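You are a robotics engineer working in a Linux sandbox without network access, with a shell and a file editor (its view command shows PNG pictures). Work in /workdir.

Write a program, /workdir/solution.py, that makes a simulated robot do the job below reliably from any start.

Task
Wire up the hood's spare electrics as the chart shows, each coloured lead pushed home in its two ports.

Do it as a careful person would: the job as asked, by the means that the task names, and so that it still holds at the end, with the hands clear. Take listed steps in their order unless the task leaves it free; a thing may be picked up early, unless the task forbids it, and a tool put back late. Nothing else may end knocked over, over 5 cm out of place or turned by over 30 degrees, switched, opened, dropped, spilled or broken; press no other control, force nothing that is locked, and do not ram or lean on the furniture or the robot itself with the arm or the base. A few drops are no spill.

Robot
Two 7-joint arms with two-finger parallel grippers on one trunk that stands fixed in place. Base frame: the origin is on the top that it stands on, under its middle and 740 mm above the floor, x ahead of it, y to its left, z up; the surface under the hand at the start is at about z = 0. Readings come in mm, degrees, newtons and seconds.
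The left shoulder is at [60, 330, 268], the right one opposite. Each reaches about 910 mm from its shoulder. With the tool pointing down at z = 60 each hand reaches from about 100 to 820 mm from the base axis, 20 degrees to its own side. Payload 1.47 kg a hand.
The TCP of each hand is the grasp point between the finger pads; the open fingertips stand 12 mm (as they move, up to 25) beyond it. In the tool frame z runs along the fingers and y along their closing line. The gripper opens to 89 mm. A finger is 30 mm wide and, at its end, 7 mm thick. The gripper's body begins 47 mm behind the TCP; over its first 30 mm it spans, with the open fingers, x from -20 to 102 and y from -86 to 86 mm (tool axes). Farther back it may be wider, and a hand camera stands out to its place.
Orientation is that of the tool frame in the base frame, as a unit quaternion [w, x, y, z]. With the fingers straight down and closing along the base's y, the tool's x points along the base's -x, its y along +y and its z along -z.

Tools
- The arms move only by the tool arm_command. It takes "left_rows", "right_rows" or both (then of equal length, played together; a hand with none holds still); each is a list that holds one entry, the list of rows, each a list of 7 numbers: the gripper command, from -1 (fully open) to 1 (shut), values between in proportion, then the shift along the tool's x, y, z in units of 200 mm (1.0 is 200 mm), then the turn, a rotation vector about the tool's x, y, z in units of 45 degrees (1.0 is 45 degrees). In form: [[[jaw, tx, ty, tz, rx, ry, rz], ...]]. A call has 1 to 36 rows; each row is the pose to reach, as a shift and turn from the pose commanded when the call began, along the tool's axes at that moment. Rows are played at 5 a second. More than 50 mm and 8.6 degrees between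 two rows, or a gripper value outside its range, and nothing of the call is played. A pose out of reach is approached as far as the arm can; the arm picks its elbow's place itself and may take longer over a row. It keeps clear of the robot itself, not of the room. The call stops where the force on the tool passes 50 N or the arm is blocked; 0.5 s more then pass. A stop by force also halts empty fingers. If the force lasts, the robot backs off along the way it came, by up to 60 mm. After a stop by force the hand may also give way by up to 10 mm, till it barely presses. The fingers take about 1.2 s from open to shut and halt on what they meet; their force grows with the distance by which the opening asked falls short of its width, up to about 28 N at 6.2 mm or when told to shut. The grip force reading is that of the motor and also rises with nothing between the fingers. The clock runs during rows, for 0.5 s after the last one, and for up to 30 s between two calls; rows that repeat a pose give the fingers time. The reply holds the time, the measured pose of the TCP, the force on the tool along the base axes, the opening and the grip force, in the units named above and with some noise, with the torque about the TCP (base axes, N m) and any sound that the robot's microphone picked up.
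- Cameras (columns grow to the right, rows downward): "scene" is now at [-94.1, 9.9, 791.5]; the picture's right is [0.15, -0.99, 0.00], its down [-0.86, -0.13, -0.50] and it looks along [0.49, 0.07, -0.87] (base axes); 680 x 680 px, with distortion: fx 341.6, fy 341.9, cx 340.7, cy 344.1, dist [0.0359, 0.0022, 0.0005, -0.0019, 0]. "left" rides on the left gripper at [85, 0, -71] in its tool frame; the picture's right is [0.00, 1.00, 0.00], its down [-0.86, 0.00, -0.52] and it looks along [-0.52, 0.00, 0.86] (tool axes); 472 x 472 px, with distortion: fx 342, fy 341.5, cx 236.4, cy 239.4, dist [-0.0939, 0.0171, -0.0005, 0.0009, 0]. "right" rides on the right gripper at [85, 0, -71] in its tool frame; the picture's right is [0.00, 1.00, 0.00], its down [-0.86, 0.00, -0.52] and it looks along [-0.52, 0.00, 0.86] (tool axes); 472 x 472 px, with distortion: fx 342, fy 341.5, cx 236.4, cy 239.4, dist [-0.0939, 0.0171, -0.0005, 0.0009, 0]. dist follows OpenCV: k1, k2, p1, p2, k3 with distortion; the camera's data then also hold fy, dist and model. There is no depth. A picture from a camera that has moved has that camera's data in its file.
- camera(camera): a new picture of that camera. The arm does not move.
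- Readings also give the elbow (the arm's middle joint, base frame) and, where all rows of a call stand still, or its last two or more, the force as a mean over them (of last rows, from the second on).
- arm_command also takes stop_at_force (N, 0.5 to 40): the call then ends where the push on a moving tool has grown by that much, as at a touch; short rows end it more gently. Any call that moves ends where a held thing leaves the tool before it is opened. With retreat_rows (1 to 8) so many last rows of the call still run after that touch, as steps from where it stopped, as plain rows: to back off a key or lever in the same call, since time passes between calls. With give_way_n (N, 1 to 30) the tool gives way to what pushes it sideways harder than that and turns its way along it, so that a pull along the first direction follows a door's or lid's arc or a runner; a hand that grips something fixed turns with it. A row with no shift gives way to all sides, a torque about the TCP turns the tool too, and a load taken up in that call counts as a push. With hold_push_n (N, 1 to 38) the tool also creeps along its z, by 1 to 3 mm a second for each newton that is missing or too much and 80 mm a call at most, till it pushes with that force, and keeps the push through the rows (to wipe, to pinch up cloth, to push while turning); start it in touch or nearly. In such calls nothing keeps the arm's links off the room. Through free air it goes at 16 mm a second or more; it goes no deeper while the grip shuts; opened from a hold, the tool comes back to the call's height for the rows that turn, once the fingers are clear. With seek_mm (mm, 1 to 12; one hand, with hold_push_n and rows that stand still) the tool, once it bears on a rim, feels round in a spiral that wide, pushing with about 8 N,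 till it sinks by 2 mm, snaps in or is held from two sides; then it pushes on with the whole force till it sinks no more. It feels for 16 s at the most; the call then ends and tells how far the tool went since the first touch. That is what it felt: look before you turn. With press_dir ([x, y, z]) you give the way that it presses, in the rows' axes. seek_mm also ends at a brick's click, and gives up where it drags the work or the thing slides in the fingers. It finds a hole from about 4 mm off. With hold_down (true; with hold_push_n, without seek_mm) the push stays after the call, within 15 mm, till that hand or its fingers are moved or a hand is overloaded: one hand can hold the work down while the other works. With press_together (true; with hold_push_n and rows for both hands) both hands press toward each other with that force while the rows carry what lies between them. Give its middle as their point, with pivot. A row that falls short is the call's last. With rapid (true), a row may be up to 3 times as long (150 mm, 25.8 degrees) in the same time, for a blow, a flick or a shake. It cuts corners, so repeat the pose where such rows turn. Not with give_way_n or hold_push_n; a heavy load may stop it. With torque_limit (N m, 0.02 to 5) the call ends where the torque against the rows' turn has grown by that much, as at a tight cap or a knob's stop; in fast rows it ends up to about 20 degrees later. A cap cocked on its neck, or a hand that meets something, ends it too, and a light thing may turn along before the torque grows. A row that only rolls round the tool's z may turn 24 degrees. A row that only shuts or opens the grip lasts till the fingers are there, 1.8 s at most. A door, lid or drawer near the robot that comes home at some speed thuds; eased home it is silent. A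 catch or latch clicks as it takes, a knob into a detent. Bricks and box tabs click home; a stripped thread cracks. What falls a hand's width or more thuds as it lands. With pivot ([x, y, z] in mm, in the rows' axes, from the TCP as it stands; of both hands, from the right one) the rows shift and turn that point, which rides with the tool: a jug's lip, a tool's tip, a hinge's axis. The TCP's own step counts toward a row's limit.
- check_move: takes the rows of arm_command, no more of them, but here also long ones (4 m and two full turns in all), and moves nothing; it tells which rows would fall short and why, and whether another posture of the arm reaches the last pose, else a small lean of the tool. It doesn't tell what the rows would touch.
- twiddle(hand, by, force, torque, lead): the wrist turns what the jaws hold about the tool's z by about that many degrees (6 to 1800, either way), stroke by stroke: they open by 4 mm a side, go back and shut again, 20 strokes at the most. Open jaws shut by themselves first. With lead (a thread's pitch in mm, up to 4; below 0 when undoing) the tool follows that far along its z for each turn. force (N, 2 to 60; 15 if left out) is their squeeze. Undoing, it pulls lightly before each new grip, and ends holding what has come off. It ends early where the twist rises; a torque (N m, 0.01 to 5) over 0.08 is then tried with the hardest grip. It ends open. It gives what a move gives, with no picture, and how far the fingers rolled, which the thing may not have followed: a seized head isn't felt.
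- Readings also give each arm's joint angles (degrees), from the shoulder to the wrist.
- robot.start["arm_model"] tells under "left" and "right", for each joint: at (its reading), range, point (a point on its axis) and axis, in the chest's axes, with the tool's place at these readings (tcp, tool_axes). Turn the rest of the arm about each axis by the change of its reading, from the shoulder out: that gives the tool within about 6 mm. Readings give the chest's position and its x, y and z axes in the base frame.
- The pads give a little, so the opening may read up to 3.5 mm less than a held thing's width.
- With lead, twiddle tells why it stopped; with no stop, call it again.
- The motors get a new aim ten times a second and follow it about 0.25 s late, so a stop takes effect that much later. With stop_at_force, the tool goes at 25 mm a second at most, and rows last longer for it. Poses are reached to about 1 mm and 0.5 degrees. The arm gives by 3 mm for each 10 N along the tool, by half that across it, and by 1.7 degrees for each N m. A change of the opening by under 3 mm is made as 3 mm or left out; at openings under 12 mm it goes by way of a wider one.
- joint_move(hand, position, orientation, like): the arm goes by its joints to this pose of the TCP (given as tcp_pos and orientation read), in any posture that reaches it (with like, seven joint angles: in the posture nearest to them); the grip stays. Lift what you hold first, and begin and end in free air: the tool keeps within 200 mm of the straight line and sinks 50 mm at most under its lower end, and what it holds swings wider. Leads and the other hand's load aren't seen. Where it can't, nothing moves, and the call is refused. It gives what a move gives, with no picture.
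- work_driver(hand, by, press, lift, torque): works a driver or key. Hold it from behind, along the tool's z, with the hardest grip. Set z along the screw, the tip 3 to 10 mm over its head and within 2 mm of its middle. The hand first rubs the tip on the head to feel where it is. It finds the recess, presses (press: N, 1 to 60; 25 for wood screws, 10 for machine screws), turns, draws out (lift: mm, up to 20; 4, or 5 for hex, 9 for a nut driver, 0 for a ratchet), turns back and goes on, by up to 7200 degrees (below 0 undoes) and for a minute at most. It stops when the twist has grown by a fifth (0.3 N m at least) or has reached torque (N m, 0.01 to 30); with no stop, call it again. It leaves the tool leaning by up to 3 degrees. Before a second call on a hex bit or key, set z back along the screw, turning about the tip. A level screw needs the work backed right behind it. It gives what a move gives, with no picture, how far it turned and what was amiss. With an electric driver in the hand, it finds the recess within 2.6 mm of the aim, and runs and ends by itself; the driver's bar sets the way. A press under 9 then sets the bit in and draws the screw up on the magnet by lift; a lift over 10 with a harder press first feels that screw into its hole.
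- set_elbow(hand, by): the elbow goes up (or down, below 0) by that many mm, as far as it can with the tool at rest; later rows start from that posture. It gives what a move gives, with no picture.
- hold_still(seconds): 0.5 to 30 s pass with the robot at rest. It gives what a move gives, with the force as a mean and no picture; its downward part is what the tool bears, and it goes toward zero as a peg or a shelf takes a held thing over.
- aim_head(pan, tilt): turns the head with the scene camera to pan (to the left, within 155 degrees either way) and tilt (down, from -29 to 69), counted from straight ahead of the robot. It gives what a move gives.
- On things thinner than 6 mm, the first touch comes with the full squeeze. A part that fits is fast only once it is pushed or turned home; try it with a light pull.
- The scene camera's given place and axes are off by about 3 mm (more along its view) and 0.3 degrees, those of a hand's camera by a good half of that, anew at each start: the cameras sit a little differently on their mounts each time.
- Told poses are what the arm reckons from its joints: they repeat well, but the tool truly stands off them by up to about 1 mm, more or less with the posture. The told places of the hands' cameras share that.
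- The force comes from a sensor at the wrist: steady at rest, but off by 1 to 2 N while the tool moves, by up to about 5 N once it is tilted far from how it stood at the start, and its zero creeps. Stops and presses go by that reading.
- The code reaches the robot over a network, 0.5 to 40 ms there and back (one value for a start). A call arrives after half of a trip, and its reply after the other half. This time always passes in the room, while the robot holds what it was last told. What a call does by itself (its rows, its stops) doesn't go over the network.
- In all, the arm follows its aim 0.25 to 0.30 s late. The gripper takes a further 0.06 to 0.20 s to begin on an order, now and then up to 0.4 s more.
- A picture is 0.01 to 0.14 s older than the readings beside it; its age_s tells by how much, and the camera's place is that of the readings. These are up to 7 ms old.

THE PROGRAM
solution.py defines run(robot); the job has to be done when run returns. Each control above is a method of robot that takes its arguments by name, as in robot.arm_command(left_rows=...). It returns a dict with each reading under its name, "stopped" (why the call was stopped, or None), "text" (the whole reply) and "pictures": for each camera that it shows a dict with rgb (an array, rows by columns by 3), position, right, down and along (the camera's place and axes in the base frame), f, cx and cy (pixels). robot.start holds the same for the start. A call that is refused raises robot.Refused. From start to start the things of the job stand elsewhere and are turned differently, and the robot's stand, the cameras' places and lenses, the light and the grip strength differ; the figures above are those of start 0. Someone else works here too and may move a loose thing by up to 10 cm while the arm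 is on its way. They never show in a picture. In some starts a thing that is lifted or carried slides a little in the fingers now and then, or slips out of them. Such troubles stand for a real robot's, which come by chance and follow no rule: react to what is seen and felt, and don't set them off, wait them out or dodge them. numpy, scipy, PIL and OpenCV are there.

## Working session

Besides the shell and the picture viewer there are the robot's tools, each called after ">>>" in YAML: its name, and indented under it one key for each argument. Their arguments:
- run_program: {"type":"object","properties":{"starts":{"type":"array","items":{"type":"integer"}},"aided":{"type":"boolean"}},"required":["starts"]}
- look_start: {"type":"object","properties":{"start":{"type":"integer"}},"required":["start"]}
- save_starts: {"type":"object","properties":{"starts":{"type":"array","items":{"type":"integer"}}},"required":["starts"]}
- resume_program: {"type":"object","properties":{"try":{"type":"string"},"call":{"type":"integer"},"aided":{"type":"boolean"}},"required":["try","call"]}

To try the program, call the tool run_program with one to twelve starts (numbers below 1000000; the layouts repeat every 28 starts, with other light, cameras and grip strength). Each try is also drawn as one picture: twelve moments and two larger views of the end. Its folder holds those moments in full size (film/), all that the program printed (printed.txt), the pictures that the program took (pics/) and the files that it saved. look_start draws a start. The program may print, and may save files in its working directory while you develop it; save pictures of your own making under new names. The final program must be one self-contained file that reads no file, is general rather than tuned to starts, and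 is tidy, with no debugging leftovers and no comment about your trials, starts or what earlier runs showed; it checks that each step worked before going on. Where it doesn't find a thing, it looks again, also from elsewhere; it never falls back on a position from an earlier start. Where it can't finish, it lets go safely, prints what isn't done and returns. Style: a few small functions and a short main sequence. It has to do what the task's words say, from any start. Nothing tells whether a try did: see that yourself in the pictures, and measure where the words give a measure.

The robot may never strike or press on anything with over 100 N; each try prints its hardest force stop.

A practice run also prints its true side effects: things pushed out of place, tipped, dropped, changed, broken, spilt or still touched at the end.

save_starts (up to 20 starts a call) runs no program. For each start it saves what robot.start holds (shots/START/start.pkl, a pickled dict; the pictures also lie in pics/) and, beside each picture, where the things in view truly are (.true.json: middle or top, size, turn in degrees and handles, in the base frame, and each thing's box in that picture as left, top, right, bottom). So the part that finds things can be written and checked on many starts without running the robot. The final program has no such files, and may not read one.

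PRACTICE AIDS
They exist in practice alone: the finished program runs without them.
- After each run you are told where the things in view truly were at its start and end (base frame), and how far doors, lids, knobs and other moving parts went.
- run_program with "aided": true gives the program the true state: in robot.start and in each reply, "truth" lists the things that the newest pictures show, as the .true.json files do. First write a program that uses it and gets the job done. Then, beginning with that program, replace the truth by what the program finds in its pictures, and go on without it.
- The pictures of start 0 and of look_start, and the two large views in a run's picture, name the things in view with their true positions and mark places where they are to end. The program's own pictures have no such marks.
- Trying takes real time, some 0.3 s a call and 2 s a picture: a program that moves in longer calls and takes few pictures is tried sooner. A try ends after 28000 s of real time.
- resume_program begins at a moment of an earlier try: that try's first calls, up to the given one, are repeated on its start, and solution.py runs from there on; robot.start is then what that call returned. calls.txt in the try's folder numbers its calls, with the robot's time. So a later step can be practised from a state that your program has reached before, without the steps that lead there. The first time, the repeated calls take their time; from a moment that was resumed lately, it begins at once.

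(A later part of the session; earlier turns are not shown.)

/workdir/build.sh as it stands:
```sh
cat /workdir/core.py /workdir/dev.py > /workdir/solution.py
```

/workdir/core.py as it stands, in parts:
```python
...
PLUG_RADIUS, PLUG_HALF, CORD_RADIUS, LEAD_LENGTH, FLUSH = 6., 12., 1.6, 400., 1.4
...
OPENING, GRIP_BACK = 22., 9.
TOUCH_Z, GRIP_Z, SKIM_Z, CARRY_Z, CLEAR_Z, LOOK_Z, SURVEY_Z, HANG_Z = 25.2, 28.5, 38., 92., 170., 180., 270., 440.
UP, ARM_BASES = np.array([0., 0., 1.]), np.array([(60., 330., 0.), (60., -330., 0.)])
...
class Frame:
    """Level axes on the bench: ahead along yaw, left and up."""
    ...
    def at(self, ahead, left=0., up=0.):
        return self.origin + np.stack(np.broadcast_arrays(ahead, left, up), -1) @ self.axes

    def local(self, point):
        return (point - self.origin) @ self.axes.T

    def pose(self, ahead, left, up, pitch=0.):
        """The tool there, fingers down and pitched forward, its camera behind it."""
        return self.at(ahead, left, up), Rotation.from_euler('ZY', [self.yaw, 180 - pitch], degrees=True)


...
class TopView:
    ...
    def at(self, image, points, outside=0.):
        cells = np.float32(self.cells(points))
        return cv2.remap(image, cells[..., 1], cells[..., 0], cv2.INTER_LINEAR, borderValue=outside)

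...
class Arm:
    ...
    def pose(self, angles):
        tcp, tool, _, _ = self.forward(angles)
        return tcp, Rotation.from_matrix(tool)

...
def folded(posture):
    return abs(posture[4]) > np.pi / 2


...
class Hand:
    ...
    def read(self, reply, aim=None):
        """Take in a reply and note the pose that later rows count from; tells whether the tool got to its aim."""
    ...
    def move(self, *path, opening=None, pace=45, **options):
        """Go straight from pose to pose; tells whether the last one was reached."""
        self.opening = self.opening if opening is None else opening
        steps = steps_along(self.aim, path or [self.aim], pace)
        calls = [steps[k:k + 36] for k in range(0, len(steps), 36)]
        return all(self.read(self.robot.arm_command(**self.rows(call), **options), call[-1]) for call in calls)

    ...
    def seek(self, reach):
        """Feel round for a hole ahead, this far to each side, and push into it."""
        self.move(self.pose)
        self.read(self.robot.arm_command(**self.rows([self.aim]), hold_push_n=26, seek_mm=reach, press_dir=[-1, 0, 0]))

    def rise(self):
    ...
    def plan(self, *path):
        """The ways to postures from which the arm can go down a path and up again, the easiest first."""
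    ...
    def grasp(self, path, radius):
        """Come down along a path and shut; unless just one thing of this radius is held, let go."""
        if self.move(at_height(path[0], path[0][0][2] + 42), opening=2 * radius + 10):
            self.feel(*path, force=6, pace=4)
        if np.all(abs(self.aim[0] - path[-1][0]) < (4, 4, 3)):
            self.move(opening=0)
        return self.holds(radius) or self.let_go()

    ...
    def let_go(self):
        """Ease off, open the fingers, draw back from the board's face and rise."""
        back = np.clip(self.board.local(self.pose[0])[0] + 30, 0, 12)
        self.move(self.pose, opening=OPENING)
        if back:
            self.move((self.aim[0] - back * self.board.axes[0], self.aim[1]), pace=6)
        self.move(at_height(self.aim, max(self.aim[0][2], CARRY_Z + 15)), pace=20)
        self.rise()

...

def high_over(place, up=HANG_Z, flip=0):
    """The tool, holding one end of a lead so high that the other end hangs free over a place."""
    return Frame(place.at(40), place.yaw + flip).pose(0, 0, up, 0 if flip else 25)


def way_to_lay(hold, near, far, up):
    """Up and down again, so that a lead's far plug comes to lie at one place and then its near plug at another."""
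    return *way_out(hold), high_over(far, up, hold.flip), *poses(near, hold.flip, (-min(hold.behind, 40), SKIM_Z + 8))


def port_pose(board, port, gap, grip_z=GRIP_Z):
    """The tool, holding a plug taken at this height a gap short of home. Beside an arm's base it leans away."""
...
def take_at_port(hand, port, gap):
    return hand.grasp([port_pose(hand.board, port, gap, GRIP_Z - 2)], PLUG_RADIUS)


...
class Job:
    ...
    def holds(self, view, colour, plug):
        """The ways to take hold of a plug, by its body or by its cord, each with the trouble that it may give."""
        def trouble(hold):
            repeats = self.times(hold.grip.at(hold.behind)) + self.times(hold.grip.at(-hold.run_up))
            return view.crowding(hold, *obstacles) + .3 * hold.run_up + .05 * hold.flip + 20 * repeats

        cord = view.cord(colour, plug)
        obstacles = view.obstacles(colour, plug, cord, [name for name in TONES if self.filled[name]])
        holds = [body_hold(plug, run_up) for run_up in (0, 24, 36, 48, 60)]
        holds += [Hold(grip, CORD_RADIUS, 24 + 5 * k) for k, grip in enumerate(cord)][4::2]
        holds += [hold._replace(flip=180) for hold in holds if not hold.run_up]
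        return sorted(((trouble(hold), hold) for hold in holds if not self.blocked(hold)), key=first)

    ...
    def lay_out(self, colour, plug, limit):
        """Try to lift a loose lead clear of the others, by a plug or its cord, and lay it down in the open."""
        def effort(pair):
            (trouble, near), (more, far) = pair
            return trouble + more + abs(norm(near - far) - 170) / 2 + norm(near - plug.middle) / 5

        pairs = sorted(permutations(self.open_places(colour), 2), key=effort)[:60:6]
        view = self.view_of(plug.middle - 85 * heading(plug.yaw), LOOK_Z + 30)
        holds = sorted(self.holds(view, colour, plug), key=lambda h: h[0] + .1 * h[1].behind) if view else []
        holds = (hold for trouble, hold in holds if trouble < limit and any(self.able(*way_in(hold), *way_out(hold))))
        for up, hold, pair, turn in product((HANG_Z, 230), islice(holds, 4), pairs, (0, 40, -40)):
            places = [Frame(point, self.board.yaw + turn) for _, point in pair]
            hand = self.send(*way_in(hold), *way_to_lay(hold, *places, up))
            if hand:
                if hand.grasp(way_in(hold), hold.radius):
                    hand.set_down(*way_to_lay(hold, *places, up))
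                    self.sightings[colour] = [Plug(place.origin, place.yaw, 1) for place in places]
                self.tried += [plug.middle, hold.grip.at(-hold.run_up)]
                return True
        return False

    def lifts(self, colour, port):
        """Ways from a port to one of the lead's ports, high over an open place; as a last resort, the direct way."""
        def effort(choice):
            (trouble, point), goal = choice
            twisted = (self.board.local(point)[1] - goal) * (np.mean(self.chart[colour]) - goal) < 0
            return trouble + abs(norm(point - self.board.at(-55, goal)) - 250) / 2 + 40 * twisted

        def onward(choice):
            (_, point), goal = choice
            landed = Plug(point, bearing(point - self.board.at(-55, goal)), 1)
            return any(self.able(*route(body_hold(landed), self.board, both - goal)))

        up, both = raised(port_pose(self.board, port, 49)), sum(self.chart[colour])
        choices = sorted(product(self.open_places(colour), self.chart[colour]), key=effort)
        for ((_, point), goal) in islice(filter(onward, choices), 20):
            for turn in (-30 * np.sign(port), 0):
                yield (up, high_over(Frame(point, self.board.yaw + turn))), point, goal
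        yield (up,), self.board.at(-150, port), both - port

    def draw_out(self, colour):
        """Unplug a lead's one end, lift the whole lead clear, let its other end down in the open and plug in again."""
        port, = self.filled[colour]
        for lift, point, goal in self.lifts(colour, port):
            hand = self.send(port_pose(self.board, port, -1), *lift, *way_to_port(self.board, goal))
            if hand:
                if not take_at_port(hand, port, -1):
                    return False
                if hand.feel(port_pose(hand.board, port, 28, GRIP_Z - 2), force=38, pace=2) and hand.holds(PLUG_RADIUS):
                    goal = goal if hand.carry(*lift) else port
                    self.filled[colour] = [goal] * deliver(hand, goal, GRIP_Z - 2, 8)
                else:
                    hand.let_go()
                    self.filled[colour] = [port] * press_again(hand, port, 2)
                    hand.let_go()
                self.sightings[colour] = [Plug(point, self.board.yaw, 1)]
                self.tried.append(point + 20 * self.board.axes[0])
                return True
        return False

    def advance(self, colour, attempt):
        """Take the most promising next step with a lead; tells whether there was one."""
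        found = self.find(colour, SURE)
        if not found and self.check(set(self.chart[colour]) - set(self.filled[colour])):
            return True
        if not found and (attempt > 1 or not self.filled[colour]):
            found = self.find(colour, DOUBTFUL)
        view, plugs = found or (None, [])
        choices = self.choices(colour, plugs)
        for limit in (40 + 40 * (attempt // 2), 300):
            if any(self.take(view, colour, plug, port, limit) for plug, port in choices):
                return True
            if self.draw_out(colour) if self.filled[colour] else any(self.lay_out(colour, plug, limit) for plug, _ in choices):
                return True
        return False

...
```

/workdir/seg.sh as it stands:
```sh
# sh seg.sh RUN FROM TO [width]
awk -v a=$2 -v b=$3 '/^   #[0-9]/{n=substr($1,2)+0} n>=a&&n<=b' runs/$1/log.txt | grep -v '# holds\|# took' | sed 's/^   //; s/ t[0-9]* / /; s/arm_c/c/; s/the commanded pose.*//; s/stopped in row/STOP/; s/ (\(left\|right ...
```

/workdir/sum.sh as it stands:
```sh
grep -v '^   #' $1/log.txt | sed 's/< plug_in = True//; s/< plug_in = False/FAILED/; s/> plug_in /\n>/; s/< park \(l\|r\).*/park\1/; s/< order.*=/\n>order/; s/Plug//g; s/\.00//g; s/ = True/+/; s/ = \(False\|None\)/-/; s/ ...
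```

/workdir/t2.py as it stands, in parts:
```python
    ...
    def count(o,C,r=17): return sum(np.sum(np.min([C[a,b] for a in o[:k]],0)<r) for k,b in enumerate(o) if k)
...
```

View /workdir/v/a.png

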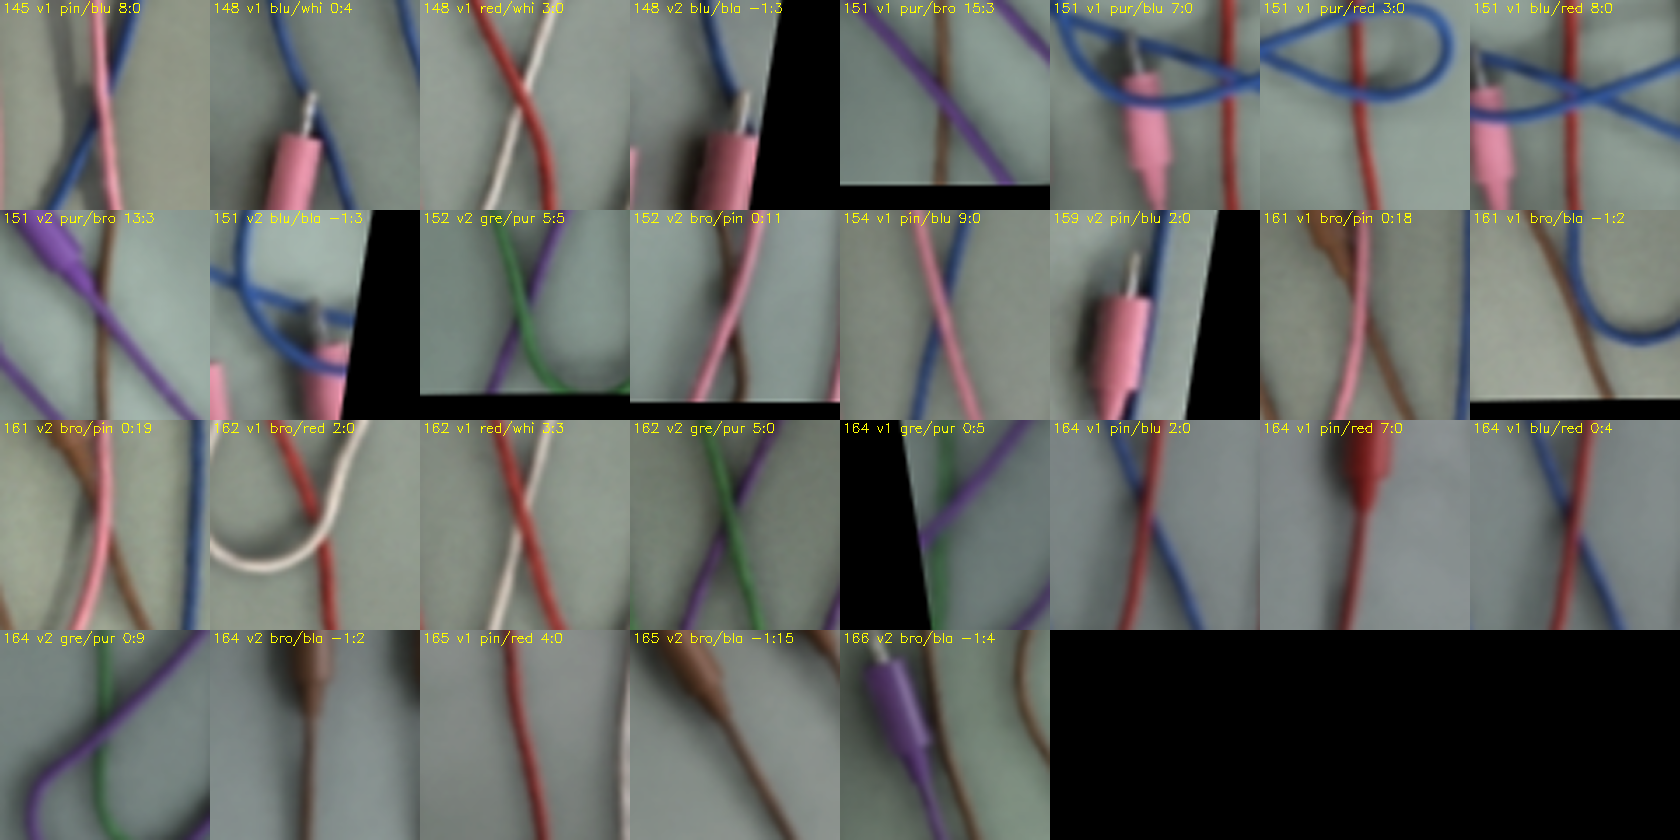

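```bash
cd /workdir; ls old; grep -n -A26 'def shift\|def lay_out' old/core_v4.py | cut -c1-160 | head -90
```

```text
X.npy
calib.py
core_v1.py
core_v2.py
core_v3.py
core_v4.py
core_v5.py
core_v6.py
dbg.py
geo.py
hand.py
kin.py
lib0.py
linkage.py
plugs.py
ports.py
t1.py
t2.py
t3.py
t4.py
t5.py
t6.py
t7.py
t8.py
view.py
883:    def shift(self, colour, plug, port, limit, whole=False):
884-        """Try to bring a plug into the open, or the whole lead by a hold near its bend."""
885-        def onward(place):
886-            return any(self.able(*route(body_hold(Plug(place.origin, place.yaw, 1)), self.board, port)))
887-
888-        places = self.clear_places(colour, self.board.local(plug.middle)[1])
889-        view, options = self.view_of(plug.middle - 85 * heading(plug.yaw), LOOK_Z + 30), []
890-        for trouble, hold in self.holds(view, colour, plug) if view else ():
891-            if trouble < limit and any(self.able(*way_in(hold))):
892-                trouble += .4 * (165 - hold.behind) if whole else .1 * hold.behind
893-                options += [(trouble + more, hold, place) for more, place in self.moves(view, colour, hold, places)]
894-        options = (option for option in sorted(options, key=first)[:400] if option[0] < limit + 100
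895-                   and any(self.able(*way_in(option[1]), *way_to_place(*option[1:]))) and onward(option[2]))
896-        for _, hold, place in islice(options, 0, 16, 3):
897-            hand = self.send(*way_in(hold), *way_to_place(hold, place))
898-            if hand:
899-                if hand.grasp(way_in(hold), hold.radius):
900-                    hand.set_down(*way_to_place(hold, place))
901-                    self.sightings[colour] = [Plug(Frame(hand.aim[0], place.yaw).at(hold.behind), place.yaw, 1)]
902-                self.tried += [plug.middle, hold.grip.at(-hold.run_up)]
903-                return True
904-        return False
905-
906-    def draw_out(self, colour):
907-        """Unplug a lead's one end, lift the whole lead clear, let its other end down in the open and plug in again."""
908-        for port in self.filled[colour]:
909-            for _, point in self.clear_places(colour, port)[:12]:
```

```bash
cd /workdir; for d in runs/016_start* runs/019_start*; do sh sum.sh $d 3000 | grep -o 'LAY[0-9]*#[0-9]* .grasp.\{0,230\}' | sed "s|^|${d#runs/} |" | cut -c1-270; done; echo; for d in runs/015_start*; do sh sum.sh $d 3000 | grep -o 'SHIFT.\{0,200\}' | sed "s|^|${d#runs/} |"; done | head -20
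```

```text
016_start112 LAY40#398 rgrasp+ v24 C44+0:22->(F(-220,-90 y0) F(-220,90 y0) 440) v25 ((-216,-92 y3)) rgrasp+ push-105-(seek#432) rgrasp+ press-105+SNAP 
016_start112 LAY40#476 rgrasp+ v29 C154+0:10->(F(-220,-120 y0) F(-220,60 y0) 440) v32 ((-180,63 y61)) rgrasp+ push-75+s 
016_start116 LAY40#86 lgrasp+ v6 C74+0:1->(F(-220,60 y0) F(-220,240 y0) 440) v7 ((-189,79 y-29)) lgrasp+ push75-(seek#122) v8 ((-185,247 y65)) lgrasp+ push205+ 
016_start116 LAY40#228 lgrasp+ v14 C64+0:3->(F(-220,240 y0) F(-220,60 y0) 440) v15 ((-202,212 y-62)) lgrasp+ push235+ 
016_start118 LAY40#118 lgrasp+ LOST#130 STOP10#130 v8 C124+0:1->(F(-220,30 y-40) F(-220,-150 y-40) 440) v9 ((-224,-11 y-111)) lgrasp+ push105+ 
016_start119 LAY40#289 rgrasp+ v17 C44+0:1->(F(-220,180 y0) F(-220,-0 y0) 440) v18 ((-224,48 y-29)) rgrasp+ push45+(seek#323) 
016_start121 LAY40#428 lgrasp+ v26 C84+0:2->(F(-220,0 y0) F(-220,180 y0) 440) v27 ((-184,21 y28)) rgrasp+ push-75+ 
016_start122 LAY40#163 rgrasp+ v10 C64+0:2->(F(-220,180 y0) F(-220,-0 y0) 440) v11 ((-210,26 y-52)) rgrasp+ push15+s 
016_start122 LAY40#445 rgrasp+ v27 C84+0:3->(F(-220,-0 y0) F(-220,180 y0) 440) v28 ((-197,50 y51 s0.77)) rgrasp+ push-15+ 
016_start125 LAY40#256 lgrasp+ v14 C94+0:1->(F(-220,180 y0) F(-220,0 y0) 440) v15 ((-219,40 y-34)) lgrasp+ push105+s 
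016_start125 LAY40#455 lgrasp+ v27 C64+0:2->(F(-220,0 y0) F(-220,180 y0) 440) v28 ((-207,29 y-10)) rgrasp+ push-135-(seek#493) rgrasp+ press-135+SNAP 
016_start36 LAY40#183 rgrasp+ v10 C84+0:2->(F(-220,-30 y0) F(-250,-210 y0) 440) v11 ((-196,-84 y-54)) rgrasp+ push105+s 
016_start36 LAY40#392 rgrasp+ v21 C74+0:1->(F(-220,-90 y0) F(-250,-240 y0) 440) v22 ((-198,-141 y-96)) B9+24:39 rgrasp-#419 v23 ((-200,-141 y-103)) B9+36:40 rgrasp+ push75+(seek#439) 
019_start145 LAY40#143 lgrasp+ v11 C134+0:5->(F(-220,150 y-40) F(-220,-30 y-40) 440) v13 ((-203,56 y-106) (-184,39 y-113 s0.84)) B9+0:32 lgrasp+ push75+ 
019_start148 LAY40#487 rgrasp+ v28 C114+0:1->(F(-220,-120 y0) F(-250,-270 y0) 440) v29 ((-236,-221 y-94)) rgrasp+ push-265+ 
019_start152 LAY120#279 lgrasp+ v24 C124+0:101->(F(-220,180 y0) F(-220,0 y0) 440) v25 ((-170,1 y-58)) lgrasp+ push45+ 
019_start154 LAY40#288 lgrasp+ v18 C154+0:10->(F(-220,0 y0) F(-220,180 y0) 440) v20 ((-152,97 y58) (-179,140 y72 s0.85)) rgrasp+ push-135+s 
019_start154 LAY80#490 rgrasp+ STOP10#502 v48 C94+0:2->(F(-220,0 y0) F(-220,180 y0) 440) v53 ((-144,-182 y-92) (-125,-153 y-55 s0.67)) B9+0:42 rgrasp+ push-295+s 
019_start154 LAY40#653 lgrasp+ v71 C124+0:1->(F(-220,0 y0) F(-220,180 y0) 440) v73 ((-204,99 y70)) rgrasp+ push-105-(seek#692) v74 ((-200,152 y97) (-210,81 y42 s0.78)) B9+0:22 rgrasp+ push-105+ 
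019_start161 LAY40#255 lgrasp+ v17 C64+0:1->(F(-220,150 y0) F(-220,-30 y0) 440) v18 ((-212,109 y27)) lgrasp+ push105-(seek#291) v19 ((-227,96 y31 s0.75)) B9+0:20 lgrasp+ push105+ 
019_start161 LAY40#669 rgrasp+ v48 C64+0:4->(F(-220,-60 y0) F(-220,120 y0) 440) v49 ((-201,-25 y-10)) rgrasp+ push-15-(seek#706) v50 ((-241,-11 y-24 s0.73)) B9+36:34 rgrasp+ push-15+s 
019_start162 LAY40#266 lgrasp+ v16 C64+0:19->(F(-220,90 y0) F(-220,-90 y0) 440) v17 ((-242,63 y35)) lgrasp+ push45+s 
019_start162 LAY40#445 lgrasp+ v29 C114+0:1->(F(-220,-120 y0) F(-220,60 y0) 440) v31 ((-169,-65 y17)) rgrasp+ push-75+s 
019_start166 LAY40#365 lgrasp+ v22 C134+0:3->(F(-220,-120 y0) F(-220,60 y0) 440) v24 ((-202,17 y74)) rgrasp+ push-75+ 

015_start102 SHIFT40 v45 none SHIFT300 v47 none FAILED 
015_start102 SHIFT40 v60 none B9+0:59 rgrasp-#597 v63 (-180,-323 y149 s0.61) SHIFT40 v65 none B9+24:72 rgrasp-#626 v70 (-189,-323 y40 s0.62) SHIFT40 v72 none SHIFT300 rgrasp-#673 v74 C164+0:93->F(-220,-503 y-40) v81 (-
015_start102 SHIFT40 v83 none SHIFT300 rgrasp-#727 v85 B9+36:111->F(-170,-473 y0) v94 (-186,-320 y36 s0.70) SHIFT40 v96 none SHIFT300 rgrasp+ v98 C104+0:86->F(-245,-470 y0) v100 (-225,-380 y48 s0.65) SHIFT40 v102 none 
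015_start102 SHIFT300 rgrasp-#825 v104 B9+0:144->F(-170,-350 y0) v111 (-225,-380 y49 s0.62) SHIFT40 v113 none SHIFT300 rgrasp-#878 v115 B9+24:222->F(-170,-350 y0) v122 (-226,-380 y48 s0.65) SHIFT40 v124 none SHIFT300 r
015_start102 SHIFT40 v135 none SHIFT300 rgrasp-#980 v137 B9+48:259->F(-170,-351 y0) v144 (-226,-380 y48 s0.62) SHIFT40 v146 none SHIFT300 v148 none FAILED 
015_start102 SHIFT40 v151 none SHIFT300 rgrasp+ v153 C44+0:136->F(-220,-465 y40) v154 (-226,-428 y42) rgrasp+ push-235+s 
015_start102 SHIFT40 rgrasp+ v182 C104+0:1->F(-220,-304 y0) v183 (-221,-282 y19) WHOLE60 v185 none rgrasp+ push-205+ 
015_start105 SHIFT40 lgrasp+ v20 C114+0:1->F(-220,6 y-40) v21 (-195,54 y-29 s0.78) SHIFT40 lgrasp+ v23 C134+0:37->F(-245,114 y0) v24 (-252,84 y-38) lgrasp+ push135+ 
015_start105 SHIFT40 rgrasp+ v53 C104+0:1->F(-220,12 y0) v54 (-224,-23 y-17 s0.72) rgrasp-#643 v55 (-224,-24 y-16 s0.72) SHIFT40 rgrasp+ v57 C134+0f:10->F(-245,66 y0) v58 (-252,15 y-31 s0.70) rgrasp-#680 v59 (-261,5 y-
015_start105 SHIFT40 rgrasp-#699 v61 B9+24:33->F(-170,5 y0) v62 (-260,5 y-27 s0.73) SHIFT40 rgrasp+ v64 C104+0f:30->F(-245,95 y0) v66 (-267,30 y-36 s0.64) rgrasp-#739 v67 (-266,30 y-35 s0.62) B9+60:40 rgrasp-#750 v68 (
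015_start105 SHIFT40 rgrasp+ v70 C104+0:2->F(-245,149 y0) v76 (-274,74 y-47 s0.69) rgrasp-#805 v77 (-274,73 y-46 s0.61) SHIFT40 lgrasp+ v79 C124+0:2->F(-245,193 y0) FAILED 
015_start105 SHIFT40 v91 none SHIFT300 rgrasp-#933 v93 B9+24:102->F(-170,-371 y0) v94 (-198,-431 y15 s0.71) SHIFT40 v96 none SHIFT300 rgrasp-#960 v98 B9+24:136->F(-170,-371 y0) v99 (-198,-431 y15 s0.70) SHIFT40 v101 no
015_start105 SHIFT300 rgrasp-#987 v103 B9+24:171->F(-170,-371 y0) v104 (-198,-431 y11 s0.71) SHIFT40 v106 none SHIFT300 rgrasp-#1014 v108 B9+36:210->F(-170,-371 y0) v109 (-198,-430 y9 s0.73) SHIFT40 v111 none SHIFT300 
015_start105 SHIFT40 v116 none SHIFT300 rgrasp-#1068 v118 B9+60:230->F(-170,-370 y0) v119 (-198,-430 y10 s0.73) SHIFT40 v121 none SHIFT300 rgrasp-#1095 v123 B9+24:288->F(-170,-370 y0) v124 (-198,-430 y10 s0.71) SHIFT40
015_start105 SHIFT300 v128 none FAILED
015_start105 SHIFT40 v139 none SHIFT300 rgrasp-#1204 v141 B9+0:59->F(-170,-369 y0) v142 (-198,-429 y10 s0.72) WHOLE60 rgrasp-#1227 v144 B9+0:25->F(-170,-379 y0) v145 (-198,-429 y10 s0.73) WHOLE60 v147 none SHIFT40 v149
015_start105 SHIFT300 rgrasp-#1266 v151 B9+24:105->F(-170,-369 y0) v152 (-198,-429 y10 s0.73) SHIFT40 v154 none SHIFT300 rgrasp-#1293 v156 B9+0:145->F(-170,-369 y0) v157 (-198,-429 y10 s0.72) SHIFT40 v159 none SHIFT300
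015_start105 SHIFT40 v164 none SHIFT300 rgrasp-#1347 v166 B9+24:230->F(-170,-369 y0) v167 (-198,-429 y10 s0.72) SHIFT40 v169 none SHIFT300 rgrasp+ v171 C54+0:267->F(-195,-369 y0) v172 (-197,-369 y0 s0.79) rgrasp+ push-
015_start105 SHIFT40 v186 none SHIFT300 rgrasp-#1490 v188 B9+36:245->F(-195,41 y0) v196 (-284,102 y-51 s0.67) WHOLE60 lgrasp+ v198 C154+0f:17->F(-245,169 y0) v200 (-257,79 y-28) rgrasp+ push-105+s 
015_start84 SHIFT40 lgrasp+ v19 B9+0:6->F(-195,199 y-40) v20 (-206,207 y-150) lgrasp+ push205+ 
```

```bash
cd /workdir; cat t11.py; sh seg.sh 019_start154 736 744 150; python lv.py raw 154:79,88,93,98,99 161:13 148:46 118:33 165:24
```

```text
import core,pickle,sys,time
from core import *
from view import load
core.camera_error=lambda *a:np.zeros(3)
BS=pickle.load(open('boards.pkl','rb'))
CH=dict(blue=[330,135],brown=[360,105],pink=[205,75],green=[300,45],purple=[235,15],orange=[-15,-235],white=[-45,-205],black=[-75,-295],red=[-105,-265],yellow=[-135,-325])
def job(i):
    class R: start=load(i)
    core.find_board=lambda r:Frame(*BS[i]); J=Job(R); J.chart=CH
    for h in J.hands: h.angles=with_wrist(h.angles,0,-45,98,88)
    return J
if __name__=='__main__':
  for i in map(int,sys.argv[1:]):
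    J=job(i); out=[]; t=time.time()
    for c,ports in CH.items():
        for port in ports:
            J.filled={k:[] for k in TONES}; J.filled[c]=[port]; n=[0]; res=['%d:NONE'%port]
            def send(*path):
                n[0]+=1; h=next(J.able(*path),None)
                if h:
                    a=J.board.local(path[2][0])*(len(path)>5); res[0]='%d:%s%s%d(%.0f,%.0f)>%.0f'%(port,h.side[0],'F'*int(folded(h.plan(*path)[0][-1])),n[0],a[0]-35,a[1],J.board.local(path[-1][0])[1]); raise Stuck
            J.send=send
            try: J.draw_out(c)
            except Stuck: pass
            out.append(res[0])
    print(i,J.board.origin[:2].round(),'%.0fs'%(time.time()-t),' '.join(out))
#737 R c1 [0.1,-6.8,179.8] y-0 w22.1 F[0,-1,2] j[50,32,61,165,-87,39] el-160 
find v79 (Plug(-82,-3 y146 s0.84))
DRAW#738
#739 R joint [-19.9,-105.7,170.2] y-0 w22.1 F[1,-1,2] j[21,22,101,171,-60,28] el-214 
#741 R c2 [-19.0,-106.7,105.0] y-0 w22.1 F[0,-1,1] j[27,28,105,164,-51,34] el-220 
#742 R c11 [-19.4,-105.7,70.4] y-0 w21.6 F[-1,0,4] j[30,27,107,162,-47,36] el-217 STOP 11: F; 
#743 R c1 [-19.4,-105.7,70.3] y-0 w21.6 F[-1,0,4] j[31,27,107,162,-47,36] el-217 
#744 R c2 [-29.0,-106.6,70.1] y-0 w21.6 F[1,0,3] j[29,27,109,162,-46,36] el-217 
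```

View /workdir/v/a.png

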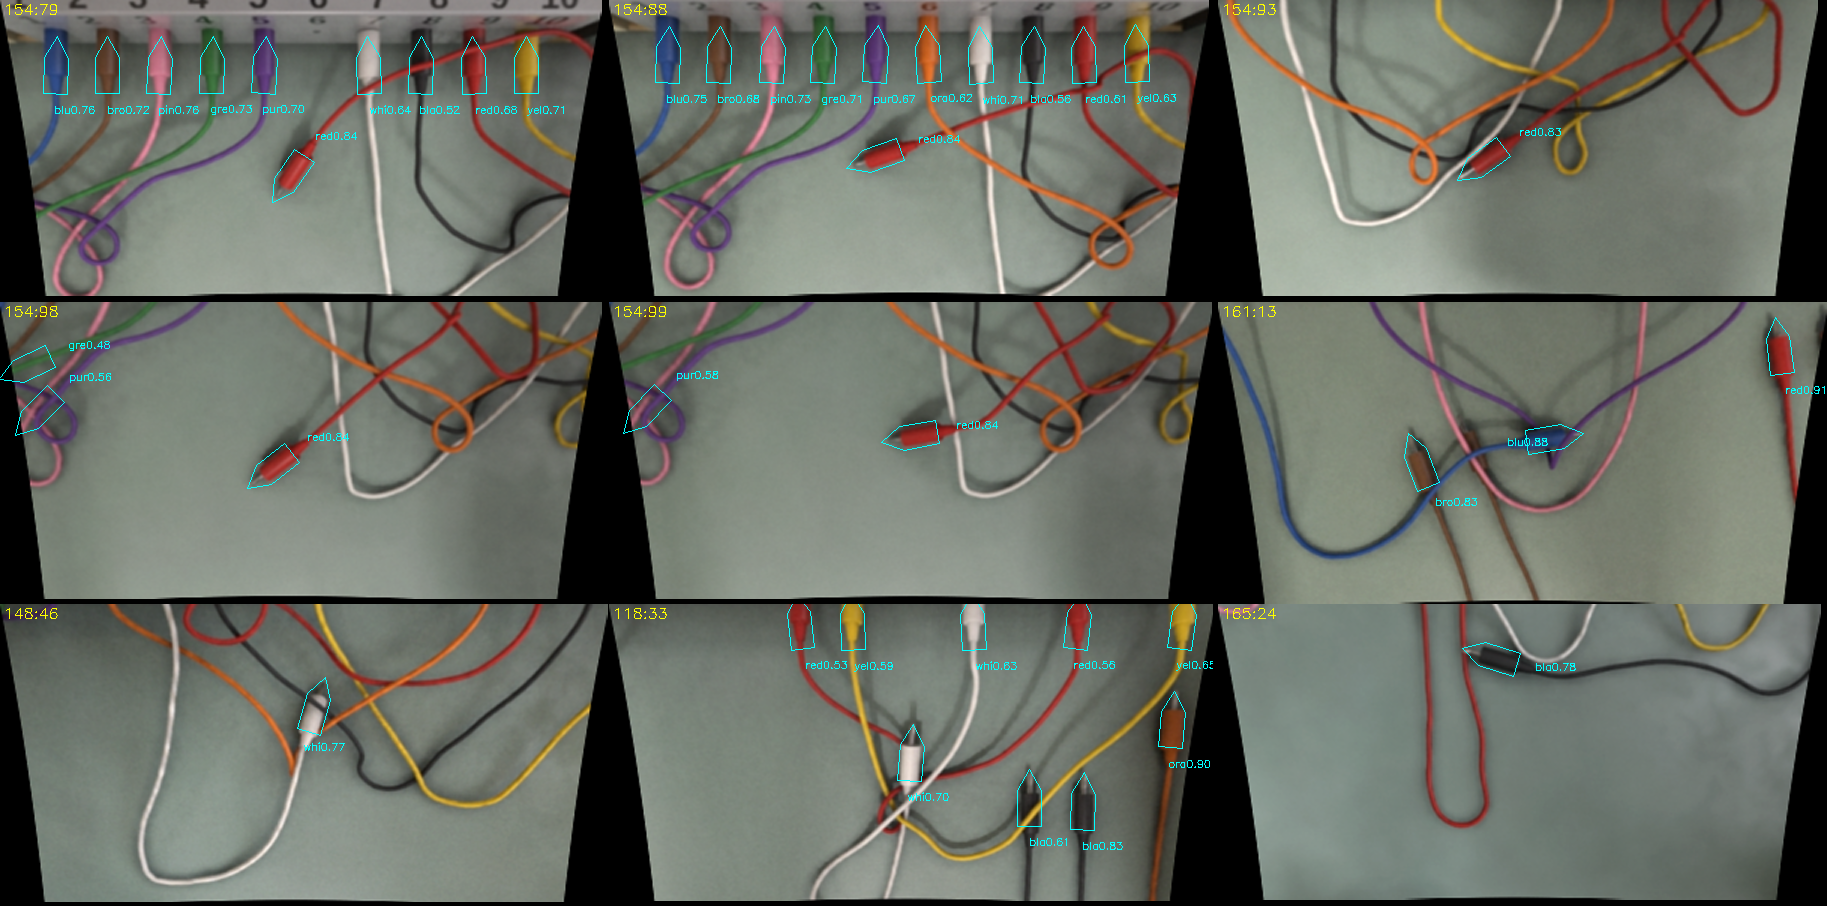

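```bash
cd /workdir
python - <<'E'
s=open('core.py').read()
def rep(a,b,n=1):
    global s
    assert s.count(a)==n,(a,s.count(a)); s=s.replace(a,b)
rep("25.2, 28.5, 38., 92., 170., 180., 270., 440.","25.2, 28.5, 38., 92., 170., 180., 270., 430.")
rep('''        self.move(self.pose, opening=OPENING)
        if back:''','''        self.move(self.pose)
        self.move(opening=OPENING)
        if back:''')
rep('''def high_over(place, up=HANG_Z, flip=0):
    """The tool, holding one end of a lead so high that the other end hangs free over a place."""
    return Frame(place.at(40), place.yaw + flip).pose(0, 0, up, 0 if flip else 25)
''','''def hoist(place, up, flip=0):
    """With one end of a lead: so high that the other end hangs free over a place, and down till that touches."""
    over = Frame(place.at(40), place.yaw + flip)
    return tuple(over.pose(0, 0, z, 0 if flip else 25) for z in (up, min(up, HANG_Z)))
''')
rep("high_over(far, up, hold.flip), *poses","*hoist(far, up, hold.flip), *poses")
rep(".3 * hold.run_up + .05",".8 * hold.run_up + .05")
rep("for run_up in (0, 24, 36, 48, 60)]","for run_up in (0, 24)]")
rep("product((HANG_Z, 230), islice","product((HANG_Z + 30, 230), islice")
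rep('''            for turn in (-30 * np.sign(port), 0):
                yield (up, high_over(Frame(point, self.board.yaw + turn))), point, goal''','''            for more, turn in product((100, 50, 10), (-30 * np.sign(port), 0)):
                yield (up, *hoist(Frame(point, self.board.yaw + turn), HANG_Z + more)), point, goal''')
rep("for limit in (40 + 40 * (attempt // 2), 300):","for limit in np.array([40, 100, 180, 300]) + 15 * attempt:")
open('core.py','w').write(s)
t=open('t11.py').read()
t=t.replace("'%d:%s%s%d(%.0f,%.0f)>%.0f'%(port,h.side[0],'F'*int(folded(h.plan(*path)[0][-1])),n[0],a[0]-35,a[1],J.board.local(path[-1][0])[1])","'%d:%s%s%d(%.0f,%.0f,%.0f)'%(port,h.side[0],'F'*int(folded(h.plan(*path)[0][-1])),n[0],a[0]-35,a[1],a[2])").replace("len(path)>5","len(path)>6")
open('t11.py','w').write(t)
E
(python t11.py 0 1 6 & python t11.py 8 18 4; wait)
```

```text
0 [462.  12.] 6s 330:lF3(-220,70,480) 135:lF3(-220,70,480) 360:lF3(-220,70,480) 105:lF3(-220,70,480) 205:l1(-220,10,530) 75:l1(-220,10,530) 300:lF3(-220,70,480) 45:lF3(-220,70,480) 235:r1(-220,40,530) 15:r1(-220,40,530) -15:l1(-220,-40,530) -235:r1(-220,-40,530) -45:r1(-220,-10,530) -205:r1(-220,-10,530) -75:rF3(-220,-70,480) -295:rF3(-220,-70,480) -105:l1(-220,-70,530) -265:l1(-220,-70,530) -135:rF3(-220,-100,480) -325:rF3(-220,-100,480)
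1 [420. -36.] 6s 330:lF3(-220,100,480) 135:lF3(-220,100,480) 360:lF3(-220,100,480) 105:lF3(-220,100,480) 205:l1(-220,-20,530) 75:l1(-220,-20,530) 300:r1(-220,100,530) 45:l1(-220,100,530) 235:l1(-220,40,530) 15:l1(-220,40,530) -15:l1(-220,-10,530) -235:l1(-220,-10,530) -45:r1(-220,-10,530) -205:r1(-220,-10,530) -75:rF3(-220,-40,480) -295:rF3(-220,-40,480) -105:rF3(-220,-40,480) -265:rF3(-220,-40,480) -135:rF3(-220,-40,480) -325:rF3(-220,-40,480)
6 [461.  61.] 7s 330:lF3(-220,-80,480) 135:l1(-220,-80,530) 360:lF9(-220,-80,480) 105:l1(-220,-110,530) 205:lF3(-220,10,480) 75:lF3(-220,10,480) 300:lF3(-220,10,480) 45:lF3(-220,10,480) 235:lF3(-220,10,480) 15:lF3(-220,10,480) -15:r1(-220,-40,530) -235:r1(-220,-40,530) -45:r1(-220,-10,530) -205:r1(-220,-10,530) -75:l1(-220,-100,530) -295:r1(-220,-100,530) -105:r1(-220,-70,530) -265:r1(-220,-70,530) -135:rF3(-220,-130,480) -325:rF3(-220,-130,480)
8 [390. -11.] 11s 330:r1(-220,40,530) 135:r1(-220,40,530) 360:rF3(-220,-170,480) 105:rF3(-220,-170,480) 205:r1(-220,10,530) 75:l1(-220,10,530) 300:r19(-220,40,530) 45:rF3(-220,-170,480) 235:rF3(-220,-200,480) 15:rF3(-220,-200,480) -15:rF4(-215,-210,480) -235:rF4(-215,-210,480) -45:rF6(-245,-210,440) -205:rF4(-245,-210,480) -75:rF6(-245,-240,440) -295:rF4(-245,-240,480) -105:r1(-250,-250,530) -265:rF6(-245,-270,440) -135:r1(-250,-280,530) -325:rF6(-245,-300,440)
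18 [ 465. -191.] 7s 330:l1(-220,130,530) 135:l1(-220,130,530) 360:l1(-220,160,530) 105:l1(-220,160,530) 205:r1(-220,250,530) 75:r1(-220,250,530) 300:r1(-220,220,530) 45:r1(-220,220,530) 235:r1(-220,190,530) 15:r1(-220,190,530) -15:r1(-220,200,530) -235:rF3(-220,200,480) -45:l1(-220,170,530) -205:rF3(-220,170,480) -75:rF3(-220,140,480) -295:rF3(-220,140,480) -105:rF6(-215,-330,440) -265:rF4(-215,-330,480) -135:rF6(-215,-330,440) -325:rF4(-215,-330,480)
4 [ 469. -138.] 6s 330:l1(-220,130,530) 135:l1(-220,130,530) 360:l1(-250,190,530) 105:r1(-250,190,530) 205:l1(-250,40,530) 75:l1(-250,40,530) 300:l1(-250,190,530) 45:r1(-250,190,530) 235:r1(-220,190,530) 15:r1(-220,190,530) -15:rF3(-220,50,480) -235:rF3(-220,50,480) -45:rF3(-220,50,480) -205:rF3(-220,50,480) -75:r1(-220,140,530) -295:rF3(-220,140,480) -105:l1(-250,80,530) -265:rF3(-250,80,480) -135:rF3(-220,80,480) -325:rF3(-220,80,480)
```

```bash
cd /workdir; python - <<'E'
s=open('core.py').read()
def rep(a,b,n=1):
    global s
    assert s.count(a)==n,(a,s.count(a)); s=s.replace(a,b)
rep('''    return hand.grasp([port_pose(hand.board, port, gap, GRIP_Z - 2)], PLUG_RADIUS)
''','''    """Take hold of the plug in a port: from above or, as when a cord lies across it, from behind."""
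    return any(hand.grasp([port_pose(hand.board, port, gap + back, GRIP_Z - 2) for back in way], PLUG_RADIUS)
               for way in ((0,), (26, 0)))
''')
rep('''                if not take_at_port(hand, port, -1):
                    return False
''','''                if not take_at_port(hand, port, -1):
                    return False
''')
open('core.py','w').write(s)
E
sh build.sh; (timeout 550 python mock.py 0 2>&1 | tail -3 & timeout 550 python mock.py 14 2>&1 | tail -3; wait)
```

```text
All leads are wired and checked.
All leads are wired and checked.
```

```bash
cd /workdir; cp core.py old/core_v7.py
```

```text
(no output)
```

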